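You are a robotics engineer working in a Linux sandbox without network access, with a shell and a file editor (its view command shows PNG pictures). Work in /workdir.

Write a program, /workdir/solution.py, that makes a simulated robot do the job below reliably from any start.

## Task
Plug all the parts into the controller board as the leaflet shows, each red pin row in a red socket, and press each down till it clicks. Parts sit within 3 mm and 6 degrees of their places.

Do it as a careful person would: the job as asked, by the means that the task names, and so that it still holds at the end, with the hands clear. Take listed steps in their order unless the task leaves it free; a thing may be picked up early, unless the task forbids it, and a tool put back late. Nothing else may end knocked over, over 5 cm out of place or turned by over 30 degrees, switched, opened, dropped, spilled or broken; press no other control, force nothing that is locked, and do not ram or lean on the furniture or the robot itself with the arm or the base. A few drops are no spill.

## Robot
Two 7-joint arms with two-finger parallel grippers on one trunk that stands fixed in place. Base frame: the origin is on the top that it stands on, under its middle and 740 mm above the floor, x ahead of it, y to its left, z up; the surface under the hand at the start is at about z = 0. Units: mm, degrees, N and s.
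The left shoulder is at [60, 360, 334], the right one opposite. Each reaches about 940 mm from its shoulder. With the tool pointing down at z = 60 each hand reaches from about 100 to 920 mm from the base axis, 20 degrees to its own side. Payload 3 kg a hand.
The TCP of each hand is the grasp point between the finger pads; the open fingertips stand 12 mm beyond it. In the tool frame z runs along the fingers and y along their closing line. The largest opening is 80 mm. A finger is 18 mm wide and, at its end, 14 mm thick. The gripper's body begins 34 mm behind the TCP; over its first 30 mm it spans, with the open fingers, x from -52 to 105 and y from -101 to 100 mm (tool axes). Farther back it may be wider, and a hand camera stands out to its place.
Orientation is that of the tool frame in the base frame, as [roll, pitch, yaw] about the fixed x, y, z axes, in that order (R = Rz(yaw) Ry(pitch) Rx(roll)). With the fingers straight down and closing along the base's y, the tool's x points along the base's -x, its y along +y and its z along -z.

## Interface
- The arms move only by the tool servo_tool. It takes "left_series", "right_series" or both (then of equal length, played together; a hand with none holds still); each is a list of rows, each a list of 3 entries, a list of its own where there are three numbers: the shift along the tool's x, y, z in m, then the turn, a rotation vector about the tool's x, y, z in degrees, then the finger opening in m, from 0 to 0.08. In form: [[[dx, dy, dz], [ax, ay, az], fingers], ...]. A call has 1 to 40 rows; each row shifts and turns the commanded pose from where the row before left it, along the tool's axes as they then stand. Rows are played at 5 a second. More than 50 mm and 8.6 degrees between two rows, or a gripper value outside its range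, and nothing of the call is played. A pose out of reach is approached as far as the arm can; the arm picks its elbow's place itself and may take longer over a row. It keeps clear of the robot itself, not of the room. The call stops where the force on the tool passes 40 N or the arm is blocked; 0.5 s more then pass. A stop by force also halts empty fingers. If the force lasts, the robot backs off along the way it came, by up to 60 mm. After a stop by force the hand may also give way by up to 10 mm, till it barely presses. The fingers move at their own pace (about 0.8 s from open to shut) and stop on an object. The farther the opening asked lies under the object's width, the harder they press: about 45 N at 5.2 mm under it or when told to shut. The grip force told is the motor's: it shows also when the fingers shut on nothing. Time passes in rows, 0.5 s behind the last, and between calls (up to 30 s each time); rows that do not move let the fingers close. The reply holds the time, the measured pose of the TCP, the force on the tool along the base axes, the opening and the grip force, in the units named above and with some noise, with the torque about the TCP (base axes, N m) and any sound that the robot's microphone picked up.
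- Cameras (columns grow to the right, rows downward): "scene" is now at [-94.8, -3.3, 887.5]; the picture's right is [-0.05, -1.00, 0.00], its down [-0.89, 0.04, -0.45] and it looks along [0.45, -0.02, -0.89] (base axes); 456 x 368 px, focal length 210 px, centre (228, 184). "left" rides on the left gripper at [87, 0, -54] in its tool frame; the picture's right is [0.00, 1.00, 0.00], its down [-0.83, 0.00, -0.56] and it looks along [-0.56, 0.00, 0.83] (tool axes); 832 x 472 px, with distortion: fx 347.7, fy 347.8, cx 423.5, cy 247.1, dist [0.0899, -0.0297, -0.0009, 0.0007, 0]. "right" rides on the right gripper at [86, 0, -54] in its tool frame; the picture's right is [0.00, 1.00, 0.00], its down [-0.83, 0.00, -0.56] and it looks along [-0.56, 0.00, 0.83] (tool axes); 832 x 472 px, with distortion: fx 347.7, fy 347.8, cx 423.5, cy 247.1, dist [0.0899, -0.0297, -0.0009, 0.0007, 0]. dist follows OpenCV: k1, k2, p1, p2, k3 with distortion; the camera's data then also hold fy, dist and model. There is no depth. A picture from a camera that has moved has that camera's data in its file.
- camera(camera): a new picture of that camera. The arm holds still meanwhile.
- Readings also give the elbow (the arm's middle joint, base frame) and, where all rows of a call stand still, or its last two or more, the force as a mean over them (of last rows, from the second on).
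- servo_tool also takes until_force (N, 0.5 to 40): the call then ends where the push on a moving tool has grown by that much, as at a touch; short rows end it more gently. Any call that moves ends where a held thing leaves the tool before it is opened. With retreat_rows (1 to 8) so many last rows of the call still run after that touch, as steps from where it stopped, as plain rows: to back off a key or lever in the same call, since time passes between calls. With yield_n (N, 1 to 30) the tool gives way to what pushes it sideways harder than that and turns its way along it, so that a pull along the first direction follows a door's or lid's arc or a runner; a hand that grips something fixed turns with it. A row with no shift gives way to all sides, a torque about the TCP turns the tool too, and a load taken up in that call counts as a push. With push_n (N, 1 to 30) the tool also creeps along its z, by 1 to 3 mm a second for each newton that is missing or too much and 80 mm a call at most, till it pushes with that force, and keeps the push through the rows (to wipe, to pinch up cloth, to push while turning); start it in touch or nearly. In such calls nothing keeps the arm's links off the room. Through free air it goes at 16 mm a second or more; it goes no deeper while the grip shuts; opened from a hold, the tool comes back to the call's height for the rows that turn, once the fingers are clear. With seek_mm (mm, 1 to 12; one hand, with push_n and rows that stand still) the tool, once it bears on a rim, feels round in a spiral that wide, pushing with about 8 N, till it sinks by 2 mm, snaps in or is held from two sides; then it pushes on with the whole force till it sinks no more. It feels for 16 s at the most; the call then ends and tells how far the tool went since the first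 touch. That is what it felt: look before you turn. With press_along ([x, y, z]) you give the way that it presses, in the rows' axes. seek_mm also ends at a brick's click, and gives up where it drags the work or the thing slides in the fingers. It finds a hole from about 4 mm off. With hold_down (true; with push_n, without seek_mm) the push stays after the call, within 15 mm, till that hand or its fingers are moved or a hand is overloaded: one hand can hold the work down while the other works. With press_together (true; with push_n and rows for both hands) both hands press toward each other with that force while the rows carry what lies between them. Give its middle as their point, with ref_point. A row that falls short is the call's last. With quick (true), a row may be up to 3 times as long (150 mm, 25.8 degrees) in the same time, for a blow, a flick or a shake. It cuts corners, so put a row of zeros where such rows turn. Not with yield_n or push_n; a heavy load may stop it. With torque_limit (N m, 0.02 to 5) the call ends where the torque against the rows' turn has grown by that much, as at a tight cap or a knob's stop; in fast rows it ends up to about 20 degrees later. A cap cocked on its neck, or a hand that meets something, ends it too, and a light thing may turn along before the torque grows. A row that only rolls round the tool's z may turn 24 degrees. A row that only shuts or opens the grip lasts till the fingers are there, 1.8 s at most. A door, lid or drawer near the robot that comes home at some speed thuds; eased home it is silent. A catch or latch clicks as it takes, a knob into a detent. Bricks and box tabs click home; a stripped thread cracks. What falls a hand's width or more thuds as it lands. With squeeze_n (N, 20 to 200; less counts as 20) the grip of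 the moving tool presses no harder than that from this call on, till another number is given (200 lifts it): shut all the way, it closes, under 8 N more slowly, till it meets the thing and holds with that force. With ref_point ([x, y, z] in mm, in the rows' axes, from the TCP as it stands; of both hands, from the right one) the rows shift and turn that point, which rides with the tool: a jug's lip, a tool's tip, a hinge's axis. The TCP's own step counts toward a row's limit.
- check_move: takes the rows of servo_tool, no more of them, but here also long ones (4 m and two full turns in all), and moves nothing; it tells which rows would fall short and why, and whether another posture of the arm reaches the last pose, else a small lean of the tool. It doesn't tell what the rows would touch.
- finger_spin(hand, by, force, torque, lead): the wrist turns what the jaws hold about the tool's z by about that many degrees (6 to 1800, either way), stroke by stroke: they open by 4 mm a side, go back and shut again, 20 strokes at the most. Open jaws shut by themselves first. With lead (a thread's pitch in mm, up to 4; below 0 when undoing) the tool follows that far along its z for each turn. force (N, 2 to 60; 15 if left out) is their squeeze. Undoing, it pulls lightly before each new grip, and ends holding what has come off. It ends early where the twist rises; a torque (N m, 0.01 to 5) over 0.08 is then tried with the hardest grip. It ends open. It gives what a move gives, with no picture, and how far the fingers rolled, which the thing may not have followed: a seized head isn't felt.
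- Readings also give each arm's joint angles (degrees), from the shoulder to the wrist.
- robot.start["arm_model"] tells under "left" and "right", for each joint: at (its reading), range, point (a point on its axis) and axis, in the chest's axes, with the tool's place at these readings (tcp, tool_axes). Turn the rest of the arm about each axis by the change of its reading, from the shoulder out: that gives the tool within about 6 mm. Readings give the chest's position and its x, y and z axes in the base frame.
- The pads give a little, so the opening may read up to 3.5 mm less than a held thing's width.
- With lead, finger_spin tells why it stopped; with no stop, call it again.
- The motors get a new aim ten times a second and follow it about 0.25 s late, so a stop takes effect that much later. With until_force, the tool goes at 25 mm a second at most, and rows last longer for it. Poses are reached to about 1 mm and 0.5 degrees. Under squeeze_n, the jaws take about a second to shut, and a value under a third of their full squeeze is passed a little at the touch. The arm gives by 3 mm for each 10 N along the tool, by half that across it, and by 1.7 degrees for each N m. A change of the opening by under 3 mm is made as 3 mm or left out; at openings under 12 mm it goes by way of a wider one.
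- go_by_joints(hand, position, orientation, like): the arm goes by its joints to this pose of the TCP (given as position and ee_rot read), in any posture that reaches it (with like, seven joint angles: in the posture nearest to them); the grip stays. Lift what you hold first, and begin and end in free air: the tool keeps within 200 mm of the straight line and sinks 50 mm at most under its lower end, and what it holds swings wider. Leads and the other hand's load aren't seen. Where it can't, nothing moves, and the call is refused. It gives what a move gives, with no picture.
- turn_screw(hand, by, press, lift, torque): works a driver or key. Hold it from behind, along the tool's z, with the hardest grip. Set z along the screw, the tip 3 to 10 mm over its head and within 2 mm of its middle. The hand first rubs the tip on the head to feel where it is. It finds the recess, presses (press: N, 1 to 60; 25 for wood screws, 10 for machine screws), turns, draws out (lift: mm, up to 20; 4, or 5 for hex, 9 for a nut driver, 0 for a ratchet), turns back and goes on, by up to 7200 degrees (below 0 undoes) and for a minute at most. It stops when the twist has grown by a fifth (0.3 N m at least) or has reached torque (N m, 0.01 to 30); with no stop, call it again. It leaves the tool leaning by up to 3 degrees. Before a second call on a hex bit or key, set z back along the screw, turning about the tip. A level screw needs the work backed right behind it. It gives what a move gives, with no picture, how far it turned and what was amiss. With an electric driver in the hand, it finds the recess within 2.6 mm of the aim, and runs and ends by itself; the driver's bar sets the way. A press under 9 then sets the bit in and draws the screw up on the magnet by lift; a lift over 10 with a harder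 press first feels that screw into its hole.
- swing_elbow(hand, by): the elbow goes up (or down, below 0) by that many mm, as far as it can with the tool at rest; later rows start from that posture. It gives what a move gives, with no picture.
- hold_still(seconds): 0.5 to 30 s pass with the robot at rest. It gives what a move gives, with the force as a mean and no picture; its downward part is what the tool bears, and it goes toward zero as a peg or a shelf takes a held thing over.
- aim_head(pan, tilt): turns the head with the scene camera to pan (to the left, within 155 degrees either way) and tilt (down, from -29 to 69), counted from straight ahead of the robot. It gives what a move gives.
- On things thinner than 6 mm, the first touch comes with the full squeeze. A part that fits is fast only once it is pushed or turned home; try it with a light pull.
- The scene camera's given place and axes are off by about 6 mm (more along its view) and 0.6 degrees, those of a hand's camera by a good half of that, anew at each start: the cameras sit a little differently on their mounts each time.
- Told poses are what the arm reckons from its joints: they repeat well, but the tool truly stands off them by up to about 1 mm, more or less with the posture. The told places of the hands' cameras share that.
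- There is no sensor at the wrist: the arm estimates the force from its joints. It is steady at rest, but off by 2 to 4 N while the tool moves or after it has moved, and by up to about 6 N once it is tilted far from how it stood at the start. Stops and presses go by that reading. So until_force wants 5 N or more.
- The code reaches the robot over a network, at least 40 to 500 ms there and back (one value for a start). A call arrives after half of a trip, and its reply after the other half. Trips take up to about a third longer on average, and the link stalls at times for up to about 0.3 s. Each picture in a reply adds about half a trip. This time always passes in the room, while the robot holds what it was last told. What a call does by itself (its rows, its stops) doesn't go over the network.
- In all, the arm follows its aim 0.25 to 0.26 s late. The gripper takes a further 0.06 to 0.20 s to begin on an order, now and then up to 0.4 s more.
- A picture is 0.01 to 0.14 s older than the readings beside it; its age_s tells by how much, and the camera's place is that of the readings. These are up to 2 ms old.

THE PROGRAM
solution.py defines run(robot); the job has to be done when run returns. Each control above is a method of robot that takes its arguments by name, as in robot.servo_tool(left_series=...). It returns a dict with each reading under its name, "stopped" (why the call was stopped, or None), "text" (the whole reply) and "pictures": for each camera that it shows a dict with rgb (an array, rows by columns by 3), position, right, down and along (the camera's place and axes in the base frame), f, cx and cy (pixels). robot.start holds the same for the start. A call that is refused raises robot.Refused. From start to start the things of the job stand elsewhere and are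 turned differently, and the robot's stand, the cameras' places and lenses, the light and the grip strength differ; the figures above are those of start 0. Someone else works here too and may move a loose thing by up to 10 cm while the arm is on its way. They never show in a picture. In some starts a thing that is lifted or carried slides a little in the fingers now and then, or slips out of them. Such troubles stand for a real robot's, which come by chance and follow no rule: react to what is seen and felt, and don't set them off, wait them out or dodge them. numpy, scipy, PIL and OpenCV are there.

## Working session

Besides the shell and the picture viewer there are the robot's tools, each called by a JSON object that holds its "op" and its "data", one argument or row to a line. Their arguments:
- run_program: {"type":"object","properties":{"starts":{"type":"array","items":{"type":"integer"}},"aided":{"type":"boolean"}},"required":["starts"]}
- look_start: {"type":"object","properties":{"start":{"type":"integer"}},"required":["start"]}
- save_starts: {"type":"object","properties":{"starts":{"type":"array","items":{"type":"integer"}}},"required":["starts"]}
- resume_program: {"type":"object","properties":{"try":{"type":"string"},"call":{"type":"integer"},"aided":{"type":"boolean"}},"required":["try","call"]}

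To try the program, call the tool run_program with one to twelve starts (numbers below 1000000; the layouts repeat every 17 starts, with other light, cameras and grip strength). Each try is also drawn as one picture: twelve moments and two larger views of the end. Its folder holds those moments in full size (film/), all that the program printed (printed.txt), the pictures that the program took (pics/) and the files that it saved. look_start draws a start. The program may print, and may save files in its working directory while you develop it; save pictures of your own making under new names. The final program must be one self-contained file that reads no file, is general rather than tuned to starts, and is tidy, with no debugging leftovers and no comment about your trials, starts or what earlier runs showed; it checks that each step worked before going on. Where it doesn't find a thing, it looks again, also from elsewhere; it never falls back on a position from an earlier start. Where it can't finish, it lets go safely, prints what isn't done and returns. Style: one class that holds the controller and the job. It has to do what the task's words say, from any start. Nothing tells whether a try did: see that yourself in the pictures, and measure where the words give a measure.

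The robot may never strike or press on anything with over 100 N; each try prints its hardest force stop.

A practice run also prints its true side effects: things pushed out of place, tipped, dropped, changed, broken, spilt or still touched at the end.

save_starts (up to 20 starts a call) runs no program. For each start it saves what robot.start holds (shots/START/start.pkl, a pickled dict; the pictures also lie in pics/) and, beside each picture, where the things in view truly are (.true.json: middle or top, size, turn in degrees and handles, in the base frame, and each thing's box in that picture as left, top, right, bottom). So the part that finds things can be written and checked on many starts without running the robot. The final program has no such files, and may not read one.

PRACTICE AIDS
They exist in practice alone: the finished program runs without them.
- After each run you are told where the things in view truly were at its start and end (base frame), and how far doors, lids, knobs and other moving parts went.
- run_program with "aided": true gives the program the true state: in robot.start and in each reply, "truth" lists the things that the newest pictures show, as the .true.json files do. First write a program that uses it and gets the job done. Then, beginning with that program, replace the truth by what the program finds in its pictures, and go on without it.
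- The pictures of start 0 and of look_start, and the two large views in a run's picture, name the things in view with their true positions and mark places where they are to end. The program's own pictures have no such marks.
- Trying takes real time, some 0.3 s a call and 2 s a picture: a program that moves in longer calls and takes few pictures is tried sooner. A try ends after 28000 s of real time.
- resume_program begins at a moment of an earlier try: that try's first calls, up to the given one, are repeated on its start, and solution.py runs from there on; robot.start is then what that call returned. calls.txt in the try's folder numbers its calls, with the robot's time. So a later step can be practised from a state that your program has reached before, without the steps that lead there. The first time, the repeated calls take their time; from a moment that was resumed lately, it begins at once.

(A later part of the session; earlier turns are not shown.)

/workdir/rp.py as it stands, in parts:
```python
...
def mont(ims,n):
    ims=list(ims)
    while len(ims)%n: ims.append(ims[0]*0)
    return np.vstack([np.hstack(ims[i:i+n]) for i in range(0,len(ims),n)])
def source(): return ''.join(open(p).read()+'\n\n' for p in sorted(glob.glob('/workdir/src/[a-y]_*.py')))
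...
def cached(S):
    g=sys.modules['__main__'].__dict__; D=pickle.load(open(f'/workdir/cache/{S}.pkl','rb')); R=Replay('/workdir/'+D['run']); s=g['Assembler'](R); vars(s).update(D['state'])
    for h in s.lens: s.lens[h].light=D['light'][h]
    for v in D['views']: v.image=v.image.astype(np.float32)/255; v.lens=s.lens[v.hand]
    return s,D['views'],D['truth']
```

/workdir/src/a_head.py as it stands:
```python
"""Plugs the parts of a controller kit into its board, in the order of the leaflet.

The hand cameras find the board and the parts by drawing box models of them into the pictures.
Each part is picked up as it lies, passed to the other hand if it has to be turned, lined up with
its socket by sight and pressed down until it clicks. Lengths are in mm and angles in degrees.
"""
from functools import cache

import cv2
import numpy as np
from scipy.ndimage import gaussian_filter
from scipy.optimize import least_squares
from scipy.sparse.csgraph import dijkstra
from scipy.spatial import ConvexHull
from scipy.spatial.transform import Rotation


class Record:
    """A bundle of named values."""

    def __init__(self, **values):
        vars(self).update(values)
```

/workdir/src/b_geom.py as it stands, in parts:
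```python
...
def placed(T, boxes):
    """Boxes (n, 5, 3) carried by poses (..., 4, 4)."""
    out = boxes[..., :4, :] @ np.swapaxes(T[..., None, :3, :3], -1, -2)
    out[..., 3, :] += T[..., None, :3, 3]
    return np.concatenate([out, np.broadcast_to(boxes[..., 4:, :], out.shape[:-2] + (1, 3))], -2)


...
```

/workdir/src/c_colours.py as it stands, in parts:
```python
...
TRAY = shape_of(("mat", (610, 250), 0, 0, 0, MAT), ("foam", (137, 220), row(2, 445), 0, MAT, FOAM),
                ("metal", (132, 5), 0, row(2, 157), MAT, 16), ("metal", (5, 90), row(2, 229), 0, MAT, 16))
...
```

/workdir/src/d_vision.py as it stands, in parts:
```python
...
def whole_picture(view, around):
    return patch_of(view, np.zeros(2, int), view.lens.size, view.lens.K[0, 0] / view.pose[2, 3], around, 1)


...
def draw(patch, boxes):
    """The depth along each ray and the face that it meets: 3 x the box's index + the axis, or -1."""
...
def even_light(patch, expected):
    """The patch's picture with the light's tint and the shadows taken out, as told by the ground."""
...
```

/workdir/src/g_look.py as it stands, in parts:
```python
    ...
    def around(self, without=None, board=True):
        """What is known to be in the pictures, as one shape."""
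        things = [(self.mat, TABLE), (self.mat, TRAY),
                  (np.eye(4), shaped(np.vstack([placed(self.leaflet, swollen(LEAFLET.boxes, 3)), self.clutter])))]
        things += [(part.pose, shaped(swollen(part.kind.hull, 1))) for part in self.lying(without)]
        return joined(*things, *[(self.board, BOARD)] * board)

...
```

```bash
cd /workdir && cat dev.py rp.py mkcache.py t6.py t7.py mock.py m1.py build.py; cat t6.log | head -80
```

```text
# dev wrapper appended to the build: records the replies, traces methods, saves snapshots
import pickle, time, traceback, copy, os
class Recorder:
    def __init__(s,robot):
        s.robot=robot; s.start=robot.start; s.Refused=robot.Refused; s.n=0; s.out=open('calls.pkl','wb'); s.dbg=open('dbg.txt','w'); s.t=0
        s.put('start',{},robot.start)
    def put(s,name,kw,r):
        if isinstance(r,dict):
            r=dict(r); r['pictures']={c:{k:v for k,v in p.items() if k!='rgb'} for c,p in r.get('pictures',{}).items()}; s.t=r.get('time',s.t)
        pickle.dump((name,kw,r),s.out); s.out.flush()
    def __getattr__(s,name):
        def call(**kw):
            s.n+=1
            try: r=getattr(s.robot,name)(**kw)
            except s.Refused as e: s.put(name,kw,str(e)); s.note('REFUSED',name,str(e)[:200]); raise
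            s.put(name,kw,r); t=r.get('text','')
            if r.get('stopped') or 'heard' in t: s.note('  !',name,str(r.get('stopped'))[:150],t[t.find('heard'):][:30] if 'heard' in t else '')
            return r
        return call
    def note(s,*a): print(f'{s.n:4d} {s.t:6.1f}',*a,file=s.dbg,flush=True)
def brief(v):
    if isinstance(v,np.ndarray):
        if v.shape==(4,4): return '<%s z%s y%.0f>'%(np.round(v[:3,3],1).tolist(),np.round(v[:3,2],2).tolist(),np.degrees(np.arctan2(v[1,0],v[0,0])))
        return str(np.round(v,1).tolist()) if v.size<8 else 'arr%s'%(v.shape,)
    if isinstance(v,Record):
        d=vars(v)
        if 'kind' in d: return d['kind'].name
        if 'name' in d: return d['name']
        if 'image' in d: return 'view'
        return '{'+' '.join(f'{k}={brief(x)}' for k,x in d.items())+'}'
    if isinstance(v,(list,tuple)): return '['+' '.join(brief(x) for x in v[:6])+']'
    if isinstance(v,(float,np.floating)): return f'{v:.2f}'
    return str(v)
QUIET={'tool','joints','width','load','room','stand','postures','rest_posture','ground','lying','scenery','around','glide','settle','swing','look','route','force','fingers','travel','socket','where','look_at','clearance','reachable','seated','spoiled','push'}
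def traced(name,f):
    def g(s,*a,**k):
        R=s.robot; t=time.process_time(); R.depth=R.__dict__.get('depth',0)+1
        if name in SNAP and R.__dict__.get('snap',True):
            pickle.dump((R.n,name,{k_:v for k_,v in vars(s).items() if k_ not in('robot','lens','views')},{h:s.lens[h].light for h in HANDS},a,k),open(f'snap_{R.n:04d}.pkl','wb'))
        try: r=f(s,*a,**k)
        finally: R.depth-=1
        if name not in QUIET or (name in('travel','look_at') and not r): R.note(' '*R.depth+name,*[brief(x) for x in a],'->',brief(r),f'({time.process_time()-t:.1f})')
        return r
    return g
SNAP={'fit'}
for _n,_f in list(vars(Assembler).items()):
    if callable(_f) and not _n.startswith('_') and _n not in QUIET-{'travel','look_at'}: setattr(Assembler,_n,traced(_n,_f))
# replay helpers: load(src) gives the solution's namespace; Replay feeds recorded replies
import pickle,glob,sys,os,numpy as np,cv2
cv2.setNumThreads(1)
def calls(run):
    f=open(run+'/calls.pkl','rb'); out=[]
    while True:
        try: out.append(pickle.load(f))
        except Exception: return out
_files={}
def picfile(run,n,c):
    if n==0: return f'{run}/pics/000_{c}.png'
    if run not in _files:
        F=sorted([f for f in glob.glob(run+'/pics/*.png') if not os.path.basename(f).startswith('000')],key=lambda f:int(os.path.basename(f).split('_')[0]))
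        N=[k for k,x in enumerate(calls(run)) if x[0]=='camera']; _files[run]=dict(zip(N,F[-len(N):]))
    return _files[run][n]
def with_rgb(run,n,r):
    r=dict(r); r['pictures']={c:{**p,'rgb':cv2.imread(picfile(run,n,c))[...,::-1].copy()} for c,p in r.get('pictures',{}).items()}
    return r
class Replay:
    class Refused(Exception): pass
    class Done(Exception): pass
    def __init__(s,run,n=0,stop=10**9):
        s.run=os.path.abspath(run); s.C=calls(run); s.n=n; s.stop=stop; s.start=with_rgb(s.run,0,s.C[0][2])
    def __getattr__(s,name):
        def call(**kw):
            s.n+=1
            if s.n>=min(len(s.C),s.stop+1): raise s.Done()
            nm,k,r=s.C[s.n]
            if nm!=name: raise s.Done(f'diverged at {s.n}: {nm} vs {name}')
            if isinstance(r,str): raise s.Refused(r)
            return with_rgb(s.run,s.n,r)
        return call
def mont(ims,n):
    ims=list(ims)
    while len(ims)%n: ims.append(ims[0]*0)
    return np.vstack([np.hstack(ims[i:i+n]) for i in range(0,len(ims),n)])
def source(): return ''.join(open(p).read()+'\n\n' for p in sorted(glob.glob('/workdir/src/[a-y]_*.py')))
def view_at(s,R,n):
    "the view of picture call n for assembler s"
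    k=n
    while 'left_position' not in R.C[k][2]: k-=1
    s.reading=R.C[k][2]; R.n=n-1; s.robot=R
    return s.look(R.C[n][1]['camera'])
def show(v,shape,T,around,size=200,edges=True,border=3):
    g=sys.modules['__main__'].__dict__; cut,corners,placed,draw=(g[k] for k in('cut','corners','placed','draw'))
    p=cut(v,corners(placed(T,shape.boxes)),border,around,fine=4)
    if p is None: return np.zeros((size,size,3),np.uint8)
    d,f=draw(p,placed(T,shape.boxes)); lab=np.where((f>=0)&(d<p.hidden),shape.group[f//3]*3+f%3+1,0).astype(np.float32)
    n=max(p.image.shape[:2]); z=size/n; im=cv2.resize(p.image,None,fx=z,fy=z,interpolation=cv2.INTER_CUBIC); lab=cv2.resize(lab,im.shape[1::-1],interpolation=cv2.INTER_NEAREST)
    e=(np.diff(lab,axis=0)[:,1:]!=0)|(np.diff(lab,axis=1)[1:]!=0); w=im[:-1,:-1]
    if edges: w[e]=w[e]*.5+np.array([0,.5,.5])
    out=np.zeros((size,size,3),np.float32); out[:im.shape[0],:im.shape[1]]=im[::-1,::-1][:size,:size]
    return (np.clip(out,0,1)**.75*255).astype(np.uint8)[...,::-1].copy()
def cached(S):
    g=sys.modules['__main__'].__dict__; D=pickle.load(open(f'/workdir/cache/{S}.pkl','rb')); R=Replay('/workdir/'+D['run']); s=g['Assembler'](R); vars(s).update(D['state'])
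    for h in s.lens: s.lens[h].light=D['light'][h]
    for v in D['views']: v.image=v.image.astype(np.float32)/255; v.lens=s.lens[v.hand]
    return s,D['views'],D['truth']
from rp import *
import multiprocessing as mp
exec(source()); np.set_printoptions(linewidth=200,suppress=True)
def one(S):
    run=f'runs/{"011" if S<26 else "012"}_start{S}'; R=Replay(run); s=Assembler(R); N=[k for k,c in enumerate(R.C) if c[0]=='camera']
    def look_at(hand,target,distance,*a):
        while True:
            n=N.pop(0)
            if (list(R.C[n][2]['pictures'].values())[0]['position'][2]>400)==(distance>400): return view_at(s,R,n)
    s.look_at=look_at; s.travel=s.glide=lambda *a,**k:True
    sp=s.sight_pads; P=[]
    def pads(views,mount,w):
        r=sp(views,mount,w); P.append(f"{np.round(carry(mount,r),1)}+-{np.std([sp([v],mount,w) for v in views],0).max():.1f}"); return r
    s.sight_pads=pads
    V=s.get_bearings(); truth={}
    for c in R.C:
        for t in c[2].get('truth',[]): truth[t['name'],tuple(np.round(np.array(t['centre'])/6))]=t
    for v in V: v.image=(v.image*255+.5).astype(np.uint8); v.lens=None
    st={k:v for k,v in vars(s).items() if k not in('robot','lens','look_at','travel','glide','sight_pads')}
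    pickle.dump(dict(views=V,state=st,light={h:s.lens[h].light for h in HANDS},truth=list(truth.values()),run=run),open(f'cache/{S}.pkl','wb'))
    L=[t for t in truth.values() if 'leaflet' in t['name']][0]; yaw=lambda T:np.degrees(np.arctan2(T[1,0],T[0,0]))
    return f"{S} {len(V)} mat {np.round(s.mat[:3,3],1)} {yaw(s.mat):.2f} board {np.round(s.board[:3,3]-s.mat[:3,3],1)} {yaw(s.board):.2f} leaf {np.round(carry(s.leaflet,(0,96,0))-L['centre'])[:2]} {yaw(s.leaflet)-L['yaw']:.1f} {' '.join(P)}"
with mp.Pool(2) as p: print('\n'.join(p.map(one,range(18,35),1)))
from rp import *
import multiprocessing as mp,time
exec(source()); np.set_printoptions(linewidth=200,suppress=True)
KN={'stepper driver':DRIVER,'processor module':PROCESSOR,'card reader':CARD,'display module':DISPLAY,'heater relay':RELAY,'red fuse':RED_FUSE,'blue fuse':BLUE_FUSE,'short terminal plug':SHORT_PLUG,'long terminal plug':LONG_PLUG,'menu knob':KNOB}
def one(S):
    s,V,truth=cached(S); t0=time.time(); s.take_stock(V,True); out=[f'{S}: {len(s.parts)} parts, clutter {len(s.clutter)}, {time.time()-t0:.0f}s, missing {[k.name for k in s.missing()]}']; ims=[]; log=[]
    for p in s.parts:
        m=middle_of(p.kind,p.pose); t=min([t for t in truth if KN.get(t['name']) is p.kind],key=lambda t:np.linalg.norm(t['centre']-m)); d=m-t['centre']
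        yaw=np.degrees(np.arctan2(p.pose[1,0],p.pose[0,0])); tilt=angle(p.pose[:3,2],UP); f=p.seen
        Rt=None; dy=(yaw-t['yaw']+180/len(p.kind.twins))%(360/len(p.kind.twins))-180/len(p.kind.twins)
        line=f"  {S} {p.kind.name[:9]} {np.round(t['centre']).astype(int)} d{np.round(d,1)} tilt {tilt:.0f}/{t['tilt']} dyaw {dy:.0f} L{int(f.level)} m{f.mean:.1f} sp{f.spill:.1f} mg{getattr(f,'margin',0):.0f}"; log.append(line)
        if np.abs(d).max()>2.5 or abs(tilt-t['tilt'])>8 or (abs(dy)>8 and p.kind is not KNOB and abs(p.pose[2,0])<.8):
            out.append(line); P=[q.view for q in s.patches_at(V,m,p.kind,p)] or V[:1]; im=np.hstack([show(q,p.kind.shape,p.pose,s.around(p),130,border=6) for q in (P*3)[:2]]); cv2.putText(im,f'{S} {p.kind.name[:5]}',(2,12),0,.45,(0,255,255)); ims.append(im)
    pickle.dump(dict(parts=[(p.kind.name,p.pose) for p in s.parts],clutter=s.clutter),open(f'cache/{S}_parts.pkl','wb'))
    return '\n'.join(out),ims,log
with mp.Pool(2) as p: R=p.map(one,[int(a) for a in sys.argv[1:]] or range(18,35),1)
print('\n'.join(r[0] for r in R)); cv2.imwrite('pics/t.png',mont(sum([r[1] for r in R],[]),6)); open('t6.log','w').write('\n'.join(sum([r[2] for r in R],[])))
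from rp import *
exec(source()); ims=[]
for S in map(int,sys.argv[1:]):
    s,V,truth=cached(S); P,C=s.top_view(V); s.note_clutter(P,C); F0=C[COLOUR['foreign']]; P,C=s.top_view(V)
    im=np.dstack([C[COLOUR['metal']],C[COLOUR['foreign']],F0]).transpose(1,0,2)[::-1]; ims.append(cv2.resize((im*85).astype(np.uint8),None,fx=1.6,fy=1.6))
    v=V[-4]; p=whole_picture(v,s.around()); im=v.image.copy(); im[p.expected==ANY]*=[1,.6,1]; ims.append(cv2.resize((im[::-1,::-1,::-1]*255).astype(np.uint8),ims[-1].shape[1::-1]))
cv2.imwrite('pics/t.png',mont(ims,2))
# kinematic stand-in for the robot, with pictures drawn from the box models; exec'd after the solution source
import pickle
class Mock:
    class Refused(Exception): pass
    def __init__(s,start,mat,leaflet,parts,seed=0,err=1.0):
        s.rnd=np.random.default_rng(seed); s.mat=mat; s.board=mat@twist([*s.rnd.normal(0,.5,2),0,0,0,s.rnd.normal(0,.004)]); s.leaflet=leaflet
        s.parts=[Record(kind=k,pose=T,by={},seated=False,foam=T[2,2]>.98 and T[2,3]>17) for k,T in parts]; s.base=start; s.time=0; s.log=[]
        s.arm={h:read_arm(start,h) for h in HANDS}; s.q={h:np.array(start[h+'_joint angles'],float) for h in HANDS}
        s.T={h:arm_shape(s.arm[h],s.q[h][None])[0][0] for h in HANDS}; s.w={h:80. for h in HANDS}; s.ask=dict(s.w)
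        s.lens={h:read_lens(start['pictures'][h]) for h in HANDS}
        s.mount={h:inverse(pose(Rotation.from_euler('xyz',start[h+'_ee_rot'],degrees=True).as_matrix(),start[h+'_position']))@told_pose(start['pictures'][h]) for h in HANDS}
        s.err={h:twist(s.rnd.normal(0,1,6)*np.repeat([2,.004],3)*err) for h in HANDS}; s.off={h:shift(*s.rnd.normal(0,.5,3)*err) for h in HANDS}
        s.start={**start,**s.reply(),'pictures':{h:s.picture(h,False) for h in HANDS}}
    def true(s,h): return s.off[h]@s.T[h]
    def reply(s,stopped=None,text=''):
        r=dict(stopped=stopped,text=text,time=s.time,pictures={})
        for h in HANDS:
            r.update({h+'_position':s.T[h][:3,3].round(1).tolist(),h+'_ee_rot':Rotation.from_matrix(s.T[h][:3,:3]).as_euler('xyz',degrees=True).round(2).tolist(),h+'_force':[0,0,0],h+'_width':s.w[h],h+'_joint angles':s.q[h].round(1).tolist(),h+'_grasp_force':0})
        return r
    def picture(s,h,real=True):
        p=dict(s.base['pictures'][h]); C=s.T[h]@s.mount[h]; p.update(position=C[:3,3],right=C[:3,0],down=C[:3,1],along=C[:3,2])
        if not real: return p
        W=[(np.eye(4),TABLE),(s.mat,TRAY),(s.board,BOARD),(s.leaflet,LEAFLET),(s.mat,shape_of(('yellow',(150,100),472,180,0,50)))]+[(x.pose,x.kind.shape) for x in s.parts]
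        for g in HANDS: W+=[(s.true(g),finger_pads(s.w[g])),(s.true(g),shaped(hand_boxes(s.w[g])[2:(6 if g==h else None)],COLOUR['white']))]
        W=joined(*W); v=Record(lens=s.lens[h],pose=s.true(h)@s.mount[h]@s.err[h],image=np.zeros((472,832,3),np.float32),robot=NOTHING)
        pt=patch_of(v,np.zeros(2,int),v.lens.size,1,NOTHING,2); d,f=draw(pt,W.boxes)
        shade=(0.7+0.3*np.abs(W.boxes[:,:3,2])).ravel(); col=np.repeat(PAINTS[W.colour],3,0)*shade[:,None]
        im=np.vstack([col,[.5,.5,.5]]).astype(np.float32)[f]; im=blur(cv2.resize(im,(832,472),interpolation=cv2.INTER_AREA),.7)
        p['rgb']=(np.clip(im+s.rnd.normal(0,.008,im.shape),0,1)*255).astype(np.uint8); return p
    def camera(s,camera):
        s.time+=.35; s.last=s.picture(camera); return dict(stopped=None,text='',time=s.time,pictures={camera:s.last})
    def place(s,h,T):
        s.T[h]=T
        for p in s.parts:
            if h in p.by and len(p.by)==1: p.pose=s.true(h)@p.by[h]; p.foam=p.foam and p.pose[2,3]<FOAM+p.kind.pins+1
    def hole(s,p):
        best=(99,None)
        for k,x,y in STEPS:
            if k is p.kind:
                for S in s.board@shift(x,y,SHAFT-8 if k is KNOB else SEAT)@HALF_TURNS[:2]:
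                    d=inverse(S)@p.pose; e=np.abs((carry(d,grid((-6,6),(-6,6),[-k.pins]))-grid((-6,6),(-6,6),[0]))[:,:2]).max() if k is not KNOB else np.hypot(*d[:2,3])
                    if e<best[0] and d[2,2]>.99: best=(e,S)
        return best
    def contact(s,h):
        B=placed(s.true(h),hand_boxes(s.w[h])); G=np.vstack([TABLE.boxes,placed(s.mat,TRAY.boxes),placed(s.leaflet,LEAFLET.boxes)]); BH=placed(s.board,BOARD_HULL)
        o=OTHER[h]; O=placed(s.true(o),hand_boxes(s.w[o])); others=[placed(p.pose,p.kind.hull) for p in s.parts if h not in p.by]
        for name,X in (('ground',G),('board',BH),('other hand',O),('part',np.vstack(others))):
            if box_gaps(B,X,1).min()<-.15: return name
        for p in s.parts:
            if h in p.by and len(p.by)==1:
                H=placed(p.pose,p.kind.hull); e,S=s.hole(p)
                if e<.7:
                    if (inverse(S)@p.pose)[2,3]<(6 if p.kind is KNOB else p.kind.pins-2.5): return 'in socket'
                elif box_gaps(H,BH,1).min()<-.15: return 'held on board'
                if box_gaps(H[:p.kind.solid] if p.foam else H,G,1).min()<-1.5: return 'held on ground'
                if box_gaps(H,np.vstack([O]+others),1).min()<-.5: return 'held on other'
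    def grip(s,h,w):
        if abs(w-s.ask[h])<.01: return
        s.ask[h]=w; s.time+=.8; mine=[p for p in s.parts if h in p.by]
        if w>s.w[h]:
            s.w[h]=w
            for p in mine:
                del p.by[h]
                for g in p.by: p.by[g]=inverse(s.true(g))@p.pose
                if not p.by and s.hole(p)[0]>.7:
                    fall=box_gaps(placed(p.pose,p.kind.hull),np.vstack([TABLE.boxes,placed(s.mat,TRAY.boxes),placed(s.board,BOARD_HULL)]),300).min(); p.pose=shift(z=-max(fall,0))@p.pose
                    if fall>3: s.log.append(('DROP',p.kind.name,round(fall),s.time))
            return
        if mine: return
        for p in s.parts:
            L=inverse(s.true(h))@p.pose
            if np.linalg.norm(L[:3,3])>70: continue
            for it in range(2):
                o=grid(np.arange(-8.75,9,.5),[0],np.arange(-5.25,12,.5)); H=placed(L,p.kind.hull)
                a=first_hit(o+[0,-s.w[h]/2-.5,0],np.array([0,1.,0]),H)[0]; b=first_hit(o+[0,s.w[h]/2+.5,0],np.array([0,-1.,0]),H)[0]
                if not np.isfinite(a.min()) or a.min()>s.w[h] or b.min()>s.w[h] or min(a.min(),b.min())<-1: break
                c=o[np.isfinite(a)].mean(0); lo,hi=a.min()-s.w[h]/2-.5,s.w[h]/2+.5-b.min()
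                if it==0:
                    ax=L[:3,:3].T[np.abs(L[1,:3]).argmax()] if p.kind is not KNOB else unit(np.array([0,1.,0])-L[:3,2]*L[1,2]); ax=ax*np.sign(ax[1]); L=shift(*c)@twist([0,0,0,*np.cross(ax,[0,1,0])])@shift(*-c)@L
                elif hi-lo>w:
                    p.by[h]=shift(y=-(lo+hi)/2)@L; s.w[h]=hi-lo-1; p.seated=False
                    if len(p.by)==1: p.pose=s.true(h)@p.by[h]
                    return
        s.w[h]=w
    def servo_tool(s,left_series=None,right_series=None,until_force=None,push_n=None,seek_mm=None,**kw):
        h='left' if left_series else 'right'; rows=left_series or right_series; assert len(rows)<=40; s.time+=.8; stop=None; text=''
        for d,a,w in rows:
            assert np.linalg.norm(d)<=.05 and np.linalg.norm(a)<=8.6 and 0<=w<=.08
            s.time+=max(.2,np.linalg.norm(d)*40 if until_force else 0); n=int(np.linalg.norm(d)*1000/(.5 if until_force else 8))+1; T0=s.T[h]
            if np.any(d) or np.any(a):
                was=s.contact(h)
                for k in range(1,n+1):
                    s.place(h,T0@twist(np.r_[np.multiply(d,1000),np.radians(a)]*k/n)); c=s.contact(h)
                    if c and c!=was: stop='force: '+c; break
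                path=follow(s.arm[h],s.q[h],s.T[h])
                if path is None: s.place(h,T0); s.log.append(('short',s.time)); break
                s.q[h]=path[-1]
                if stop:
                    if not until_force: s.log.append(('HIT',h,stop,s.time))
                    break
            s.grip(h,w*1000)
        if push_n:
            s.time+=3; mine=[p for p in s.parts if h in p.by]
            for p in mine or [p for p in s.parts if np.linalg.norm(p.pose[:2,3]-s.T[h][:2,3])<25]:
                e,S=s.hole(p)
                if e<.7+(seek_mm or 0) and not p.seated:
                    if p.kind is KNOB: S=pose(upright(p.pose)[:3,:3],S[:3,3])
                    if mine: s.place(h,pose(s.T[h][:3,:3],s.T[h][:3,3]+S[:3,3]-p.pose[:3,3])); p.by[h]=inverse(s.true(h))@S
                    p.pose=S; p.seated=True; text='heard: snap'; s.log.append(('snap',p.kind.name,round(e,1),int(apart(S,s.board)[1]),round(s.time)))
        return s.reply(stop,text)
    def go_by_joints(s,hand,position,orientation,like):
        q0=s.q[hand]; q=np.array(like); s.time+=np.abs(q-q0).max()/45+1; n=int(np.abs(q-q0).max()/3)+2; was=s.contact(hand)
        for k in np.linspace(0,1,n)[1:]:
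            s.q[hand]=q0+k*(q-q0); s.place(hand,arm_shape(s.arm[hand],s.q[hand][None])[0][0]); c=s.contact(hand)
            if c and c!=was: s.log.append(('HIT swing',hand,c,s.time)); return s.reply('force: '+c)
        return s.reply()
    def hold_still(s,seconds): s.time+=seconds; return s.reply()
import sys,os
exec(open('solution.py').read()); exec(open('mock.py').read()); cv2.setNumThreads(1)
S=int(sys.argv[1]); D=pickle.load(open(f'runs/008_start{S}/log.pkl','rb')); K={k.name.split()[0]:k for k in KINDS}
m=Mock(pickle.load(open(f'shots/{S}/start.pkl','rb')),D['mat'],D['leaflet']@shift(y=-96),[(DRIVER,shift(300,200,19))])
os.makedirs('mock',exist_ok=True); os.chdir('mock'); run(m); print(m.log)
import sys
parts=sys.argv[1:]
src=''
for p in parts:
    src+=open(p).read().rstrip('\n')+'\n\n\n'
open('solution.py','w').write(src.rstrip('\n')+'\n')
compile(src,'solution.py','exec')
  18 relay [ 415 -150   28] d[0.6 0.8 0. ] tilt 0/0 dyaw 1 L1 m1.8 sp0.0 mg0
  18 red fuse [484 -90   2] d[0.7 1.1 0.2] tilt 87/87 dyaw 2 L1 m2.4 sp0.0 mg0
  18 short ter [ 327 -306    7] d[-0.7 -0.2 -0.6] tilt 90/90 dyaw -0 L1 m2.0 sp0.0 mg0
  18 short ter [ 153 -186    7] d[-0.4 -0.5  0.5] tilt 90/90 dyaw 38 L1 m1.8 sp0.0 mg0
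  18 long term [ 299 -153   22] d[-0.6  0.8  0.5] tilt 0/0 dyaw 1 L1 m2.0 sp0.0 mg0
  18 display [247 262  22] d[ 0.5  0.8 -0.8] tilt 0/0 dyaw -0 L1 m2.1 sp0.0 mg588
  18 processor [303 268  20] d[ 0.1  0.9 -0.8] tilt 0/0 dyaw 1 L1 m1.5 sp0.2 mg4588
  18 stepper d [474 311   7] d[ 0.4 -0.1  0.2] tilt 105/105 dyaw 1 L1 m1.6 sp0.2 mg576
  18 blue fuse [412 -98  12] d[0.2 1.1 0.2] tilt 87/87 dyaw -2 L1 m1.9 sp0.1 mg0
  18 card read [ 475 -230   11] d[  30.9 -109.8    3.3] tilt 115/72 dyaw 158 L0 m2.2 sp1.0 mg22
  18 stepper d [248 352  12] d[-1.  -0.1 -0.3] tilt 57/58 dyaw 1 L0 m1.3 sp0.2 mg997
  18 knob [ 245 -152   27] d[-247.6  108.2  -17.3] tilt 90/0 dyaw -6 L1 m1.7 sp0.6 mg0
  19 display [247 162  22] d[0.1 1.6 4.6] tilt 8/0 dyaw 0 L0 m2.2 sp0.1 mg445
  19 relay [ 470 -203   19] d[-0.9 -0.8 -2.8] tilt 0/68 dyaw 36 L1 m2.6 sp0.7 mg0
  19 processor [303 168  20] d[ 0.6  1.  -0.1] tilt 0/0 dyaw 0 L1 m1.9 sp0.0 mg5105
  19 red fuse [ 355 -238   22] d[-0.2  1.3  0.1] tilt 0/0 dyaw -0 L1 m2.6 sp0.0 mg0
  19 short ter [ 282 -382    7] d[-0.6  0.9 -0.4] tilt 90/90 dyaw 0 L1 m1.9 sp0.1 mg0
  19 long term [ 299 -253   22] d[  28.8 -103.5  -14.2] tilt 96/0 dyaw -22 L0 m2.0 sp0.1 mg0
  19 blue fuse [ 400 -192   12] d[-0.3  1.   0.6] tilt 87/87 dyaw 0 L1 m2.4 sp0.0 mg0
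  19 knob [ 245 -252   27] d[-0.1  0.7  0. ] tilt 0/0 dyaw 5 L1 m1.4 sp0.0 mg0
  19 short ter [ 327 -359   17] d[-27.  110.5   9.7] tilt 90/90 dyaw 69 L1 m2.0 sp0.9 mg0
  19 stepper d [353 195  24] d[0.4 1.  0.4] tilt 0/0 dyaw -1 L1 m1.2 sp0.1 mg642
  20 relay [ 443 -197   23] d[ 1.1 -0.7  0.5] tilt 90/90 dyaw -2 L1 m2.3 sp0.1 mg0
  20 red fuse [ 355 -238   22] d[-1.4  0.2  0.1] tilt 2/0 dyaw -2 L0 m2.7 sp0.0 mg0
  20 long term [ 299 -253   22] d[  25.2 -141.9  -22.7] tilt 94/0 dyaw -47 L0 m1.8 sp0.1 mg0
  20 short ter [ 210 -276   17] d[88.5 26.1 10.6] tilt 90/90 dyaw -12 L1 m2.3 sp0.9 mg0
  20 knob [ 245 -252   27] d[ 0.1 -0.5  2.8] tilt 90/0 dyaw -6 L1 m1.5 sp0.1 mg0
  20 blue fuse [ 355 -282   22] d[-112.8  454.5   11.8] tilt 47/0 dyaw -82 L0 m1.9 sp0.6 mg0
  20 processor [303 168  20] d[ 0.5  0.9 -0.6] tilt 2/0 dyaw 0 L0 m1.9 sp0.0 mg5635
  20 short ter [ 210 -276   17] d[0.9 1.8 5.7] tilt 146/90 dyaw -78 L0 m1.8 sp0.9 mg0
  20 stepper d [435 264   7] d[-0.1  1.   1. ] tilt 104/105 dyaw -0 L1 m1.2 sp0.0 mg780
  21 relay [415 -50  28] d[ 0.3 -0.7  8.3] tilt 180/0 dyaw -87 L1 m2.0 sp0.0 mg0
  21 red fuse [355 -38  22] d[ 0.5 -0.8  1.3] tilt 1/0 dyaw -1 L0 m2.6 sp0.0 mg0
  21 short ter [ 351 -230    7] d[ 0.4 -0.6  4.1] tilt 180/90 dyaw -88 L1 m2.1 sp0.0 mg0
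  21 short ter [ 162 -191    7] d[-0.1 -0.3  0.5] tilt 90/90 dyaw 1 L1 m2.0 sp0.0 mg0
  21 display [247 362  22] d[ 0.2 -1.4 -0.1] tilt 2/0 dyaw -0 L0 m2.1 sp0.0 mg407
  21 long term [299 -53  22] d[ 0.7 -0.5  1.3] tilt 0/0 dyaw 0 L0 m2.1 sp0.0 mg0
  21 processor [303 368  20] d[ 0.2 -0.6 -0.3] tilt 0/0 dyaw -0 L0 m2.0 sp0.0 mg6006
  21 blue fuse [355 -82  22] d[-0.7 -0.8  1.9] tilt 2/0 dyaw 0 L0 m1.7 sp0.0 mg0
  21 stepper d [449 295  17] d[ 0.3 -0.7  0.7] tilt 104/105 dyaw -0 L1 m1.3 sp0.1 mg1004
  21 stepper d [467 403  11] d[ 0.2  0.4 -1.7] tilt 136/134 dyaw -1 L0 m1.1 sp0.1 mg484
  21 knob [245 -52  27] d[268.4 203.1 -31.4] tilt 120/0 dyaw -7 L0 m1.2 sp0.2 mg0
  22 display [247 262  22] d[-0.1 -0.4  0.2] tilt 2/0 dyaw 0 L0 m2.2 sp0.0 mg461
  22 processor [303 268  20] d[ 0.3 -0.6 -0. ] tilt 0/0 dyaw -0 L1 m1.8 sp0.0 mg5314
  22 stepper d [349 178  17] d[-0.7 -0.8 -0. ] tilt 104/105 dyaw 2 L1 m1.9 sp0.1 mg851
  22 red fuse [ 355 -138   22] d[ 0.3 -0.8  0. ] tilt 0/0 dyaw 0 L1 m2.6 sp0.0 mg0
  22 short ter [ 103 -206    7] d[ 1.1 -1.6 -0.9] tilt 90/90 dyaw -1 L1 m2.0 sp0.0 mg0
  22 stepper d [373 365   7] d[-0.3 -0.8  0.1] tilt 104/105 dyaw -1 L1 m2.0 sp0.0 mg329
  22 short ter [ 324 -305    7] d[ 1.4 -0.7 -0.6] tilt 90/90 dyaw -1 L1 m1.9 sp0.0 mg0
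  22 long term [ 299 -153   22] d[ 1.  -0.4  0.1] tilt 0/0 dyaw -0 L1 m2.1 sp0.0 mg0
  22 blue fuse [ 371 -100   12] d[ 0.7 -0.6  0.1] tilt 87/87 dyaw 2 L1 m2.7 sp0.0 mg0
  22 relay [487 -92  13] d[ 1.2 -2.1  2. ] tilt 94/90 dyaw 73 L0 m1.7 sp0.0 mg0
  22 stepper d [439 378   7] d[-0.5 -0.8  0.3] tilt 104/105 dyaw -0 L1 m1.7 sp0.0 mg695
  22 stepper d [471  39   7] d[ 132.7 -558.2   15. ] tilt 43/105 dyaw 43 L0 m2.2 sp0.7 mg0
  22 knob [ 245 -152   27] d[ 0.7 -0.2  4.8] tilt 49/0 dyaw 4 L0 m1.4 sp0.0 mg0
  23 processor [253 218  20] d[ 0.   1.1 -0.7] tilt 2/0 dyaw -0 L0 m1.8 sp0.0 mg5013
  23 red fuse [ 387 -153   12] d[-0.8  0.8  1. ] tilt 87/87 dyaw -4 L1 m2.4 sp0.1 mg0
  23 stepper d [468 124   7] d[0.6 1.  1.3] tilt 104/105 dyaw -1 L1 m1.7 sp0.0 mg320
  23 knob [ 195 -202   27] d[-240.2  212.4  -16.3] tilt 90/0 dyaw 6 L1 m2.1 sp0.3 mg0
  23 relay [ 365 -200   28] d[0.2 1.1 7.9] tilt 179/0 dyaw 88 L1 m1.5 sp0.0 mg0
  23 long term [ 249 -203   22] d[0.1 1.9 7.8] tilt 179/0 dyaw -2 L1 m1.6 sp0.0 mg0
  23 short ter [ 314 -360    7] d[-0.4  1.2  3.8] tilt 180/90 dyaw 78 L1 m1.7 sp0.0 mg0
  23 short ter [ 138 -242    8] d[-0.4  0.   0.3] tilt 90/90 dyaw 23 L1 m1.4 sp0.0 mg0
  23 stepper d [302 327   7] d[-0.5  0.7  0.9] tilt 104/105 dyaw -0 L1 m1.3 sp0.0 mg599
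  23 blue fuse [393 -27  12] d[-200.5  245.9   22.2] tilt 57/87 dyaw -46 L0 m2.4 sp1.1 mg0
  24 relay [ 415 -150   28] d[ 0.7 -0.9  0.5] tilt 1/0 dyaw -1 L1 m2.0 sp0.0 mg0
  24 processor [303 268  20] d[ 0.1 -0.2 -0.4] tilt 0/0 dyaw -0 L1 m1.9 sp0.0 mg5605
  24 red fuse [490  70   2] d[-0.4 -1.2  0.8] tilt 87/87 dyaw -1 L1 m2.4 sp0.0 mg0
  24 short ter [ 354 -274   10] d[ 0.6 -0.1 -2.5] tilt 90/59 dyaw 54 L1 m2.2 sp0.2 mg0
  24 long term [ 299 -153   22] d[ -58.5 -127.6  -23.1] tilt 107/0 dyaw -82 L0 m2.0 sp0.2 mg0
  24 short ter [ 354 -274   10] d[-54.3 124.3  16.3] tilt 90/59 dyaw -14 L1 m2.1 sp0.8 mg0
  24 stepper d [302 381   7] d[ 0.3 -0.4 -0. ] tilt 104/105 dyaw 0 L1 m1.4 sp0.0 mg1004
  24 stepper d [353 295  24] d[-0.4 -0.1  2. ] tilt 6/0 dyaw 1 L0 m1.4 sp0.0 mg863
  24 knob [ 245 -152   27] d[-224.9  191.5  -17.3] tilt 90/0 dyaw -11 L1 m2.1 sp0.7 mg0
  24 display [247 262  22] d[-0.6 -0.2 -0.3] tilt 1/0 dyaw -0 L1 m2.1 sp0.0 mg788
  25 processor [286 190  21] d[-0.5  0.8 -0.3] tilt 1/0 dyaw -0 L1 m1.8 sp0.0 mg5881
  25 blue fuse [ 341 -152   12] d[-1.9 -0.2  0.7] tilt 87/87 dyaw -1 L1 m2.5 sp0.0 mg0
  25 red fuse [ 449 -150   12] d[-0.4  0.   0.2] tilt 87/87 dyaw 4 L1 m2.6 sp0.1 mg0
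  25 short ter [ 150 -246    7] d[-1.1 -0.  -0.3] tilt 90/90 dyaw -0 L1 m1.8 sp0.0 mg0
  25 short ter [ 299 -268   22] d[-0.7 -0.   0.1] tilt 0/0 dyaw 0 L1 m1.9 sp0.0 mg0
```

```bash
cd /workdir && export OMP_NUM_THREADS=1 OPENBLAS_NUM_THREADS=1 && cat > t9.py <<'E'
from rp import *
exec(source()); ims=[]
S=int(sys.argv[1]); s,V,truth=cached(S)
for k in map(int,sys.argv[2:]):
    v=V[k]; ims.append((v.image[::-1,::-1,::-1]*255).astype(np.uint8))
cv2.imwrite('pics/t.png',mont(ims,2))
for t in truth: print(t['name'],t['centre'],t.get('yaw'),t.get('tilt'))
E
python3 t9.py 18 6 7 8 9; cat util.py | head -70
```

```text
stepper driver [474.0, 311.0, 7.0] -151.0 105
stepper driver [411.0, 240.0, 24.0] -90.0 0
stepper driver [414.0, 181.0, 17.0] -20.0 105
processor module [303.0, 268.0, 20.0] -90.0 0
card reader [475.0, -230.0, 11.0] 95.0 72
display module [247.0, 262.0, 22.0] -90.0 0
heater relay [415.0, -150.0, 28.0] -90.0 0
red fuse [484.0, -90.0, 2.0] 44.0 87
controller leaflet [614.0, 42.0, 133.0] -91.0 0
controller board [333.0, 40.0, 27.0] -90.0 0
controller kit board [333.0, 40.0, 10.0] -90.0 0
stepper driver [248.0, 352.0, 12.0] 96.0 58
blue fuse [412.0, -98.0, 12.0] 78.0 87
long terminal plug [299.0, -153.0, 22.0] -90.0 0
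short terminal plug [327.0, -306.0, 7.0] -34.0 90
short terminal plug [153.0, -186.0, 7.0] -50.0 90
menu knob [245.0, -152.0, 27.0] -90.0 0
yellow duster [513.0, -432.0, 23.0] None None
import numpy as np,cv2,pickle
def proj(p,X):
    X=np.atleast_2d(X); R=np.array([p['right'],p['down'],p['along']])
    c=(X-p['position'])@R.T; x,y=c[:,0]/c[:,2],c[:,1]/c[:,2]
    if 'dist' in p:
        k1,k2,p1,p2,k3=p['dist']; r=x*x+y*y; f=1+k1*r+k2*r*r+k3*r**3
        x,y=x*f+2*p1*x*y+p2*(r+2*x*x),y*f+p1*(r+2*y*y)+2*p2*x*y
    return np.c_[x*p['f']+p['cx'],y*p.get('fy',p['f'])+p['cy']]
def mont(ims,n):
    ims=list(ims)
    while len(ims)%n: ims.append(ims[0]*0)
    return np.vstack([np.hstack(ims[i:i+n]) for i in range(0,len(ims),n)])
exec(open('src/a_head.py').read()+open('src/b_geom.py').read())
def load(s,run='008'): return pickle.load(open(f'runs/{run}_start{s}/log.pkl','rb'))
def rect(p,M,z,x0,x1,y0,y1,res=6,lines=10):
    u=np.arange(x0,x1,1/res); v=np.arange(y1,y0,-1/res); U,V=np.meshgrid(u,v)
    uv=proj(p,carry(M,np.stack([U,V,U*0+z],-1).reshape(-1,3))).reshape(U.shape+(2,)).astype(np.float32)
    im=cv2.remap(p['rgb'],uv[...,0],uv[...,1],cv2.INTER_CUBIC)[...,::-1].copy()
    im=(255*(im/255.)**.65).astype(np.uint8)
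    if lines:
        for g in range(-400,401,lines):
            x=int((g-x0)*res); y=int((y1-g)*res)
            cv2.line(im,(x,0),(x,8),(0,255,255),1); cv2.line(im,(0,y),(8,y),(0,255,255),1)
            cv2.putText(im,str(g),(x-8,20),0,.35,(0,255,255)); cv2.putText(im,str(g),(10,y+3),0,.35,(0,255,255))
            for k in range(-400,401,lines): cv2.circle(im,(x,int((y1-k)*res)),1,(255,255,255),-1)
    return im
exec(open('src/c_colours.py').read()+open('src/d_vision.py').read()); I4=np.eye(4)
_lens={}
def mkview(l,err=None):
    p=l['pic']; key=(p['f'],p['cx'],p['cy'])
    if key not in _lens: _lens[key]=read_lens(p)
    B=placed(l['tool'],hand_boxes(l['width'])[:6]); B[:,4]+=1.5
    return Record(lens=_lens[key],pose=told_pose(p)@(np.eye(4) if err is None else err),image=p['rgb'].astype(np.float32)/255,robot=shaped(B),softness=0.8,hand=l['hand'],tool=l['tool'])
def show(v,shape,T,zoom=3,side=True,size=None,around=None):
    around=around or TABLE
    p=cut(v,corners(placed(T,shape.boxes)),3,around)
    if p is None: return np.zeros((size,size*(1+side),3),np.uint8)
    a=paint(p,shape,T)
    ims=[p.image,a.drawn*(0.6+0.4*a.usable[...,None])]
    if size:
        n=max(p.image.shape[:2]); zoom=size/n
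        ims=[cv2.copyMakeBorder(i.astype(np.float32),0,n-i.shape[0],0,n-i.shape[1],0) for i in ims]
    ims=[cv2.resize(i.astype(np.float32),None,fx=zoom,fy=zoom,interpolation=cv2.INTER_CUBIC) if not size else cv2.resize(i,(size,size),interpolation=cv2.INTER_CUBIC) for i in ims]
    if not side:
        q=cut(v,corners(placed(T,shape.boxes)),3,around,fine=int(np.ceil(zoom))); d,f=draw(q,placed(T,shape.boxes))
        lab=np.where((f>=0)&(d<q.hidden),shape.group[f//3]*3+f%3+1,0).astype(np.float32)
        lab=cv2.resize(lab,None,fx=zoom/q.fine,fy=zoom/q.fine,interpolation=cv2.INTER_NEAREST)
        e=(np.diff(lab,axis=0)[:,1:]!=0)|(np.diff(lab,axis=1)[1:]!=0); e=e[:ims[0].shape[0],:ims[0].shape[1]]
        w=ims[0][:e.shape[0],:e.shape[1]]; w[e]=w[e]*.5+np.array([0,.5,.5]); ims=ims[:1]
    return (np.clip(np.hstack(ims),0,1)**.75*255).astype(np.uint8)[::-1,::-1,::-1].copy()
CAL=pickle.load(open('cal.pkl','rb'))
def world(s,D): return joined((I4,TABLE),(D['mat'],TRAY),(CAL[s]['B'],BOARD))
def part_groups(s):
    D=load(s); W=world(s,D); G={}; truth=D['log'][-1]['truth']
    for l in D['log']:
        if l['kind']!='part': continue
        t=min([t for t in l['truth'] if t['name']==l['name']],key=lambda t:np.linalg.norm(np.subtract(t['centre'],l['target'])))
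        if np.linalg.norm(np.subtract(t['centre'],l['target']))>2: print('moved',s,l['name'],l['target'],t['centre']); continue
        G.setdefault(tuple(l['target']),Record(s=s,name=l['name'],views=[],around=W,ground=np.vstack([TABLE.boxes,placed(D['mat'],TRAY.boxes)]),centre=np.array(t['centre']),truth=t)).views.append(mkview(l,CAL[s][l['hand']]))
    return list(G.values())
KN={'stepper driver':DRIVER,'processor module':PROCESSOR,'card reader':CARD,'display module':DISPLAY,'heater relay':RELAY,'red fuse':RED_FUSE,'blue fuse':BLUE_FUSE,'short terminal plug':SHORT_PLUG,'long terminal plug':LONG_PLUG,'menu knob':KNOB}
def shape_for(name): return KN[name].shape
```

View /workdir/pics/t.png

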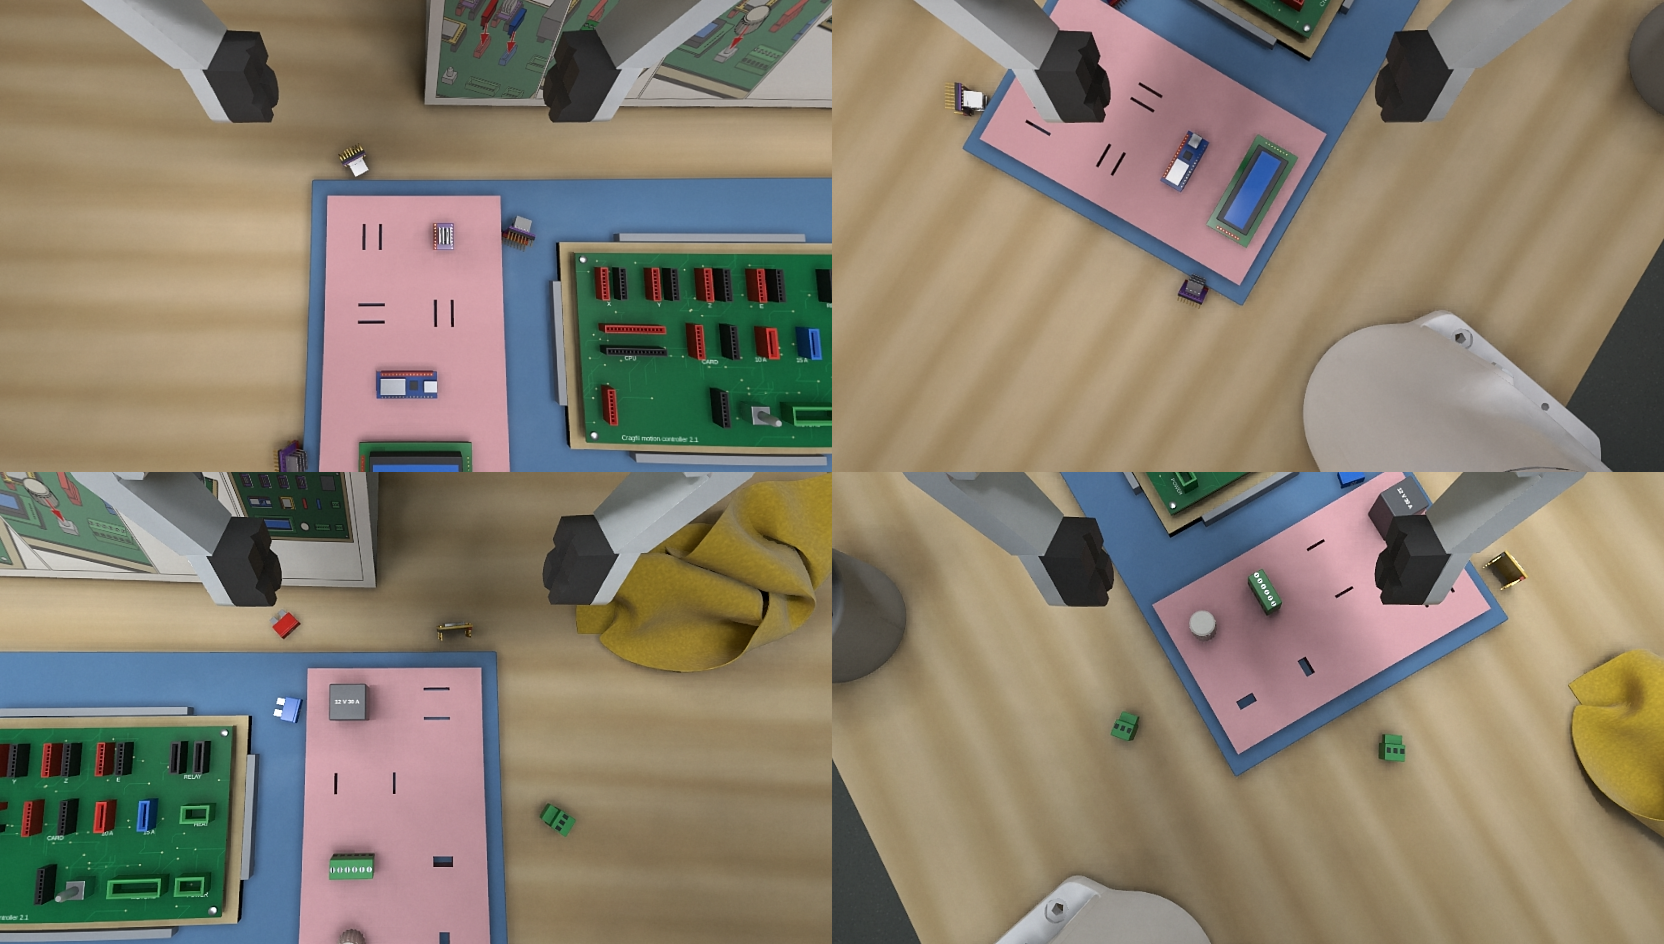

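```bash
cd /workdir && export OMP_NUM_THREADS=1 OPENBLAS_NUM_THREADS=1 && cat > t10.py <<'E'
from rp import *
exec(source()); np.set_printoptions(linewidth=200,suppress=True,precision=3)
A={0:[],1:[],2:[]}; top={0:[],1:[],2:[]}
for S in range(18,35,2):
    s,V,truth=cached(S)
    for v in V:
        p=whole_picture(v,s.around()); im=even_light(p,p.expected)
        B=placed(s.mat,TRAY.boxes); d,f=draw(p,B)
        for g in A:
            m=(f>=0)&(TRAY.group[f//3].clip(0,2)==g)&(d<p.hidden+1)
            for D,mm in((A,m&(f%3!=2)),(top,m&(f%3==2))):
                mm=cv2.erode(mm.astype(np.uint8),np.ones((4,4),np.uint8))>0
                if mm.sum()>20: D[g].append(im[mm][::max(1,mm.sum()//200)])
for nm,D in(('side',A),('top',top)):
  for g in D:
    x=np.vstack(D[g]); l=np.log(x+.02); t=l-l.mean(1,keepdims=True)
    print(nm,g,len(x),np.median(x,0)*255,'shade',np.percentile(l.mean(1),[5,25,50,75,95])-np.median(l.mean(1)),'tint',np.abs(t-np.median(t,0)).mean(0))
E
python3 t10.py
```

```text
Traceback (most recent call last):
  File "/workdir/t10.py", line 16, in <module>
    x=np.vstack(D[g]); l=np.log(x+.02); t=l-l.mean(1,keepdims=True)
ValueError: need at least one array to concatenate
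```

```bash
cd /workdir && export OMP_NUM_THREADS=1 OPENBLAS_NUM_THREADS=1 && sed -i 's/np.ones((4,4),np.uint8)/np.ones((3,3),np.uint8)/; s/^    x=np.vstack/    if not D[g]: continue\n    x=np.vstack/' t10.py && python3 t10.py
```

```text
side 1 11305 [88.43  75.012 86.735] shade [-0.392 -0.195  0.     0.161  0.309] tint [0.065 0.023 0.051]
side 2 19256 [67.928 73.971 79.183] shade [-0.544 -0.216 -0.     0.192  0.72 ] tint [0.093 0.022 0.112]
top 0 18097 [ 92.662 129.723 168.721] shade [-0.112 -0.013  0.     0.015  0.078] tint [0.028 0.009 0.022]
top 1 18098 [208.22  163.346 172.432] shade [-0.603 -0.01   0.     0.016  0.088] tint [0.039 0.022 0.023]
top 2 20106 [170.85  181.476 190.208] shade [-0.199 -0.044 -0.     0.084  0.232] tint [0.012 0.005 0.012]
```

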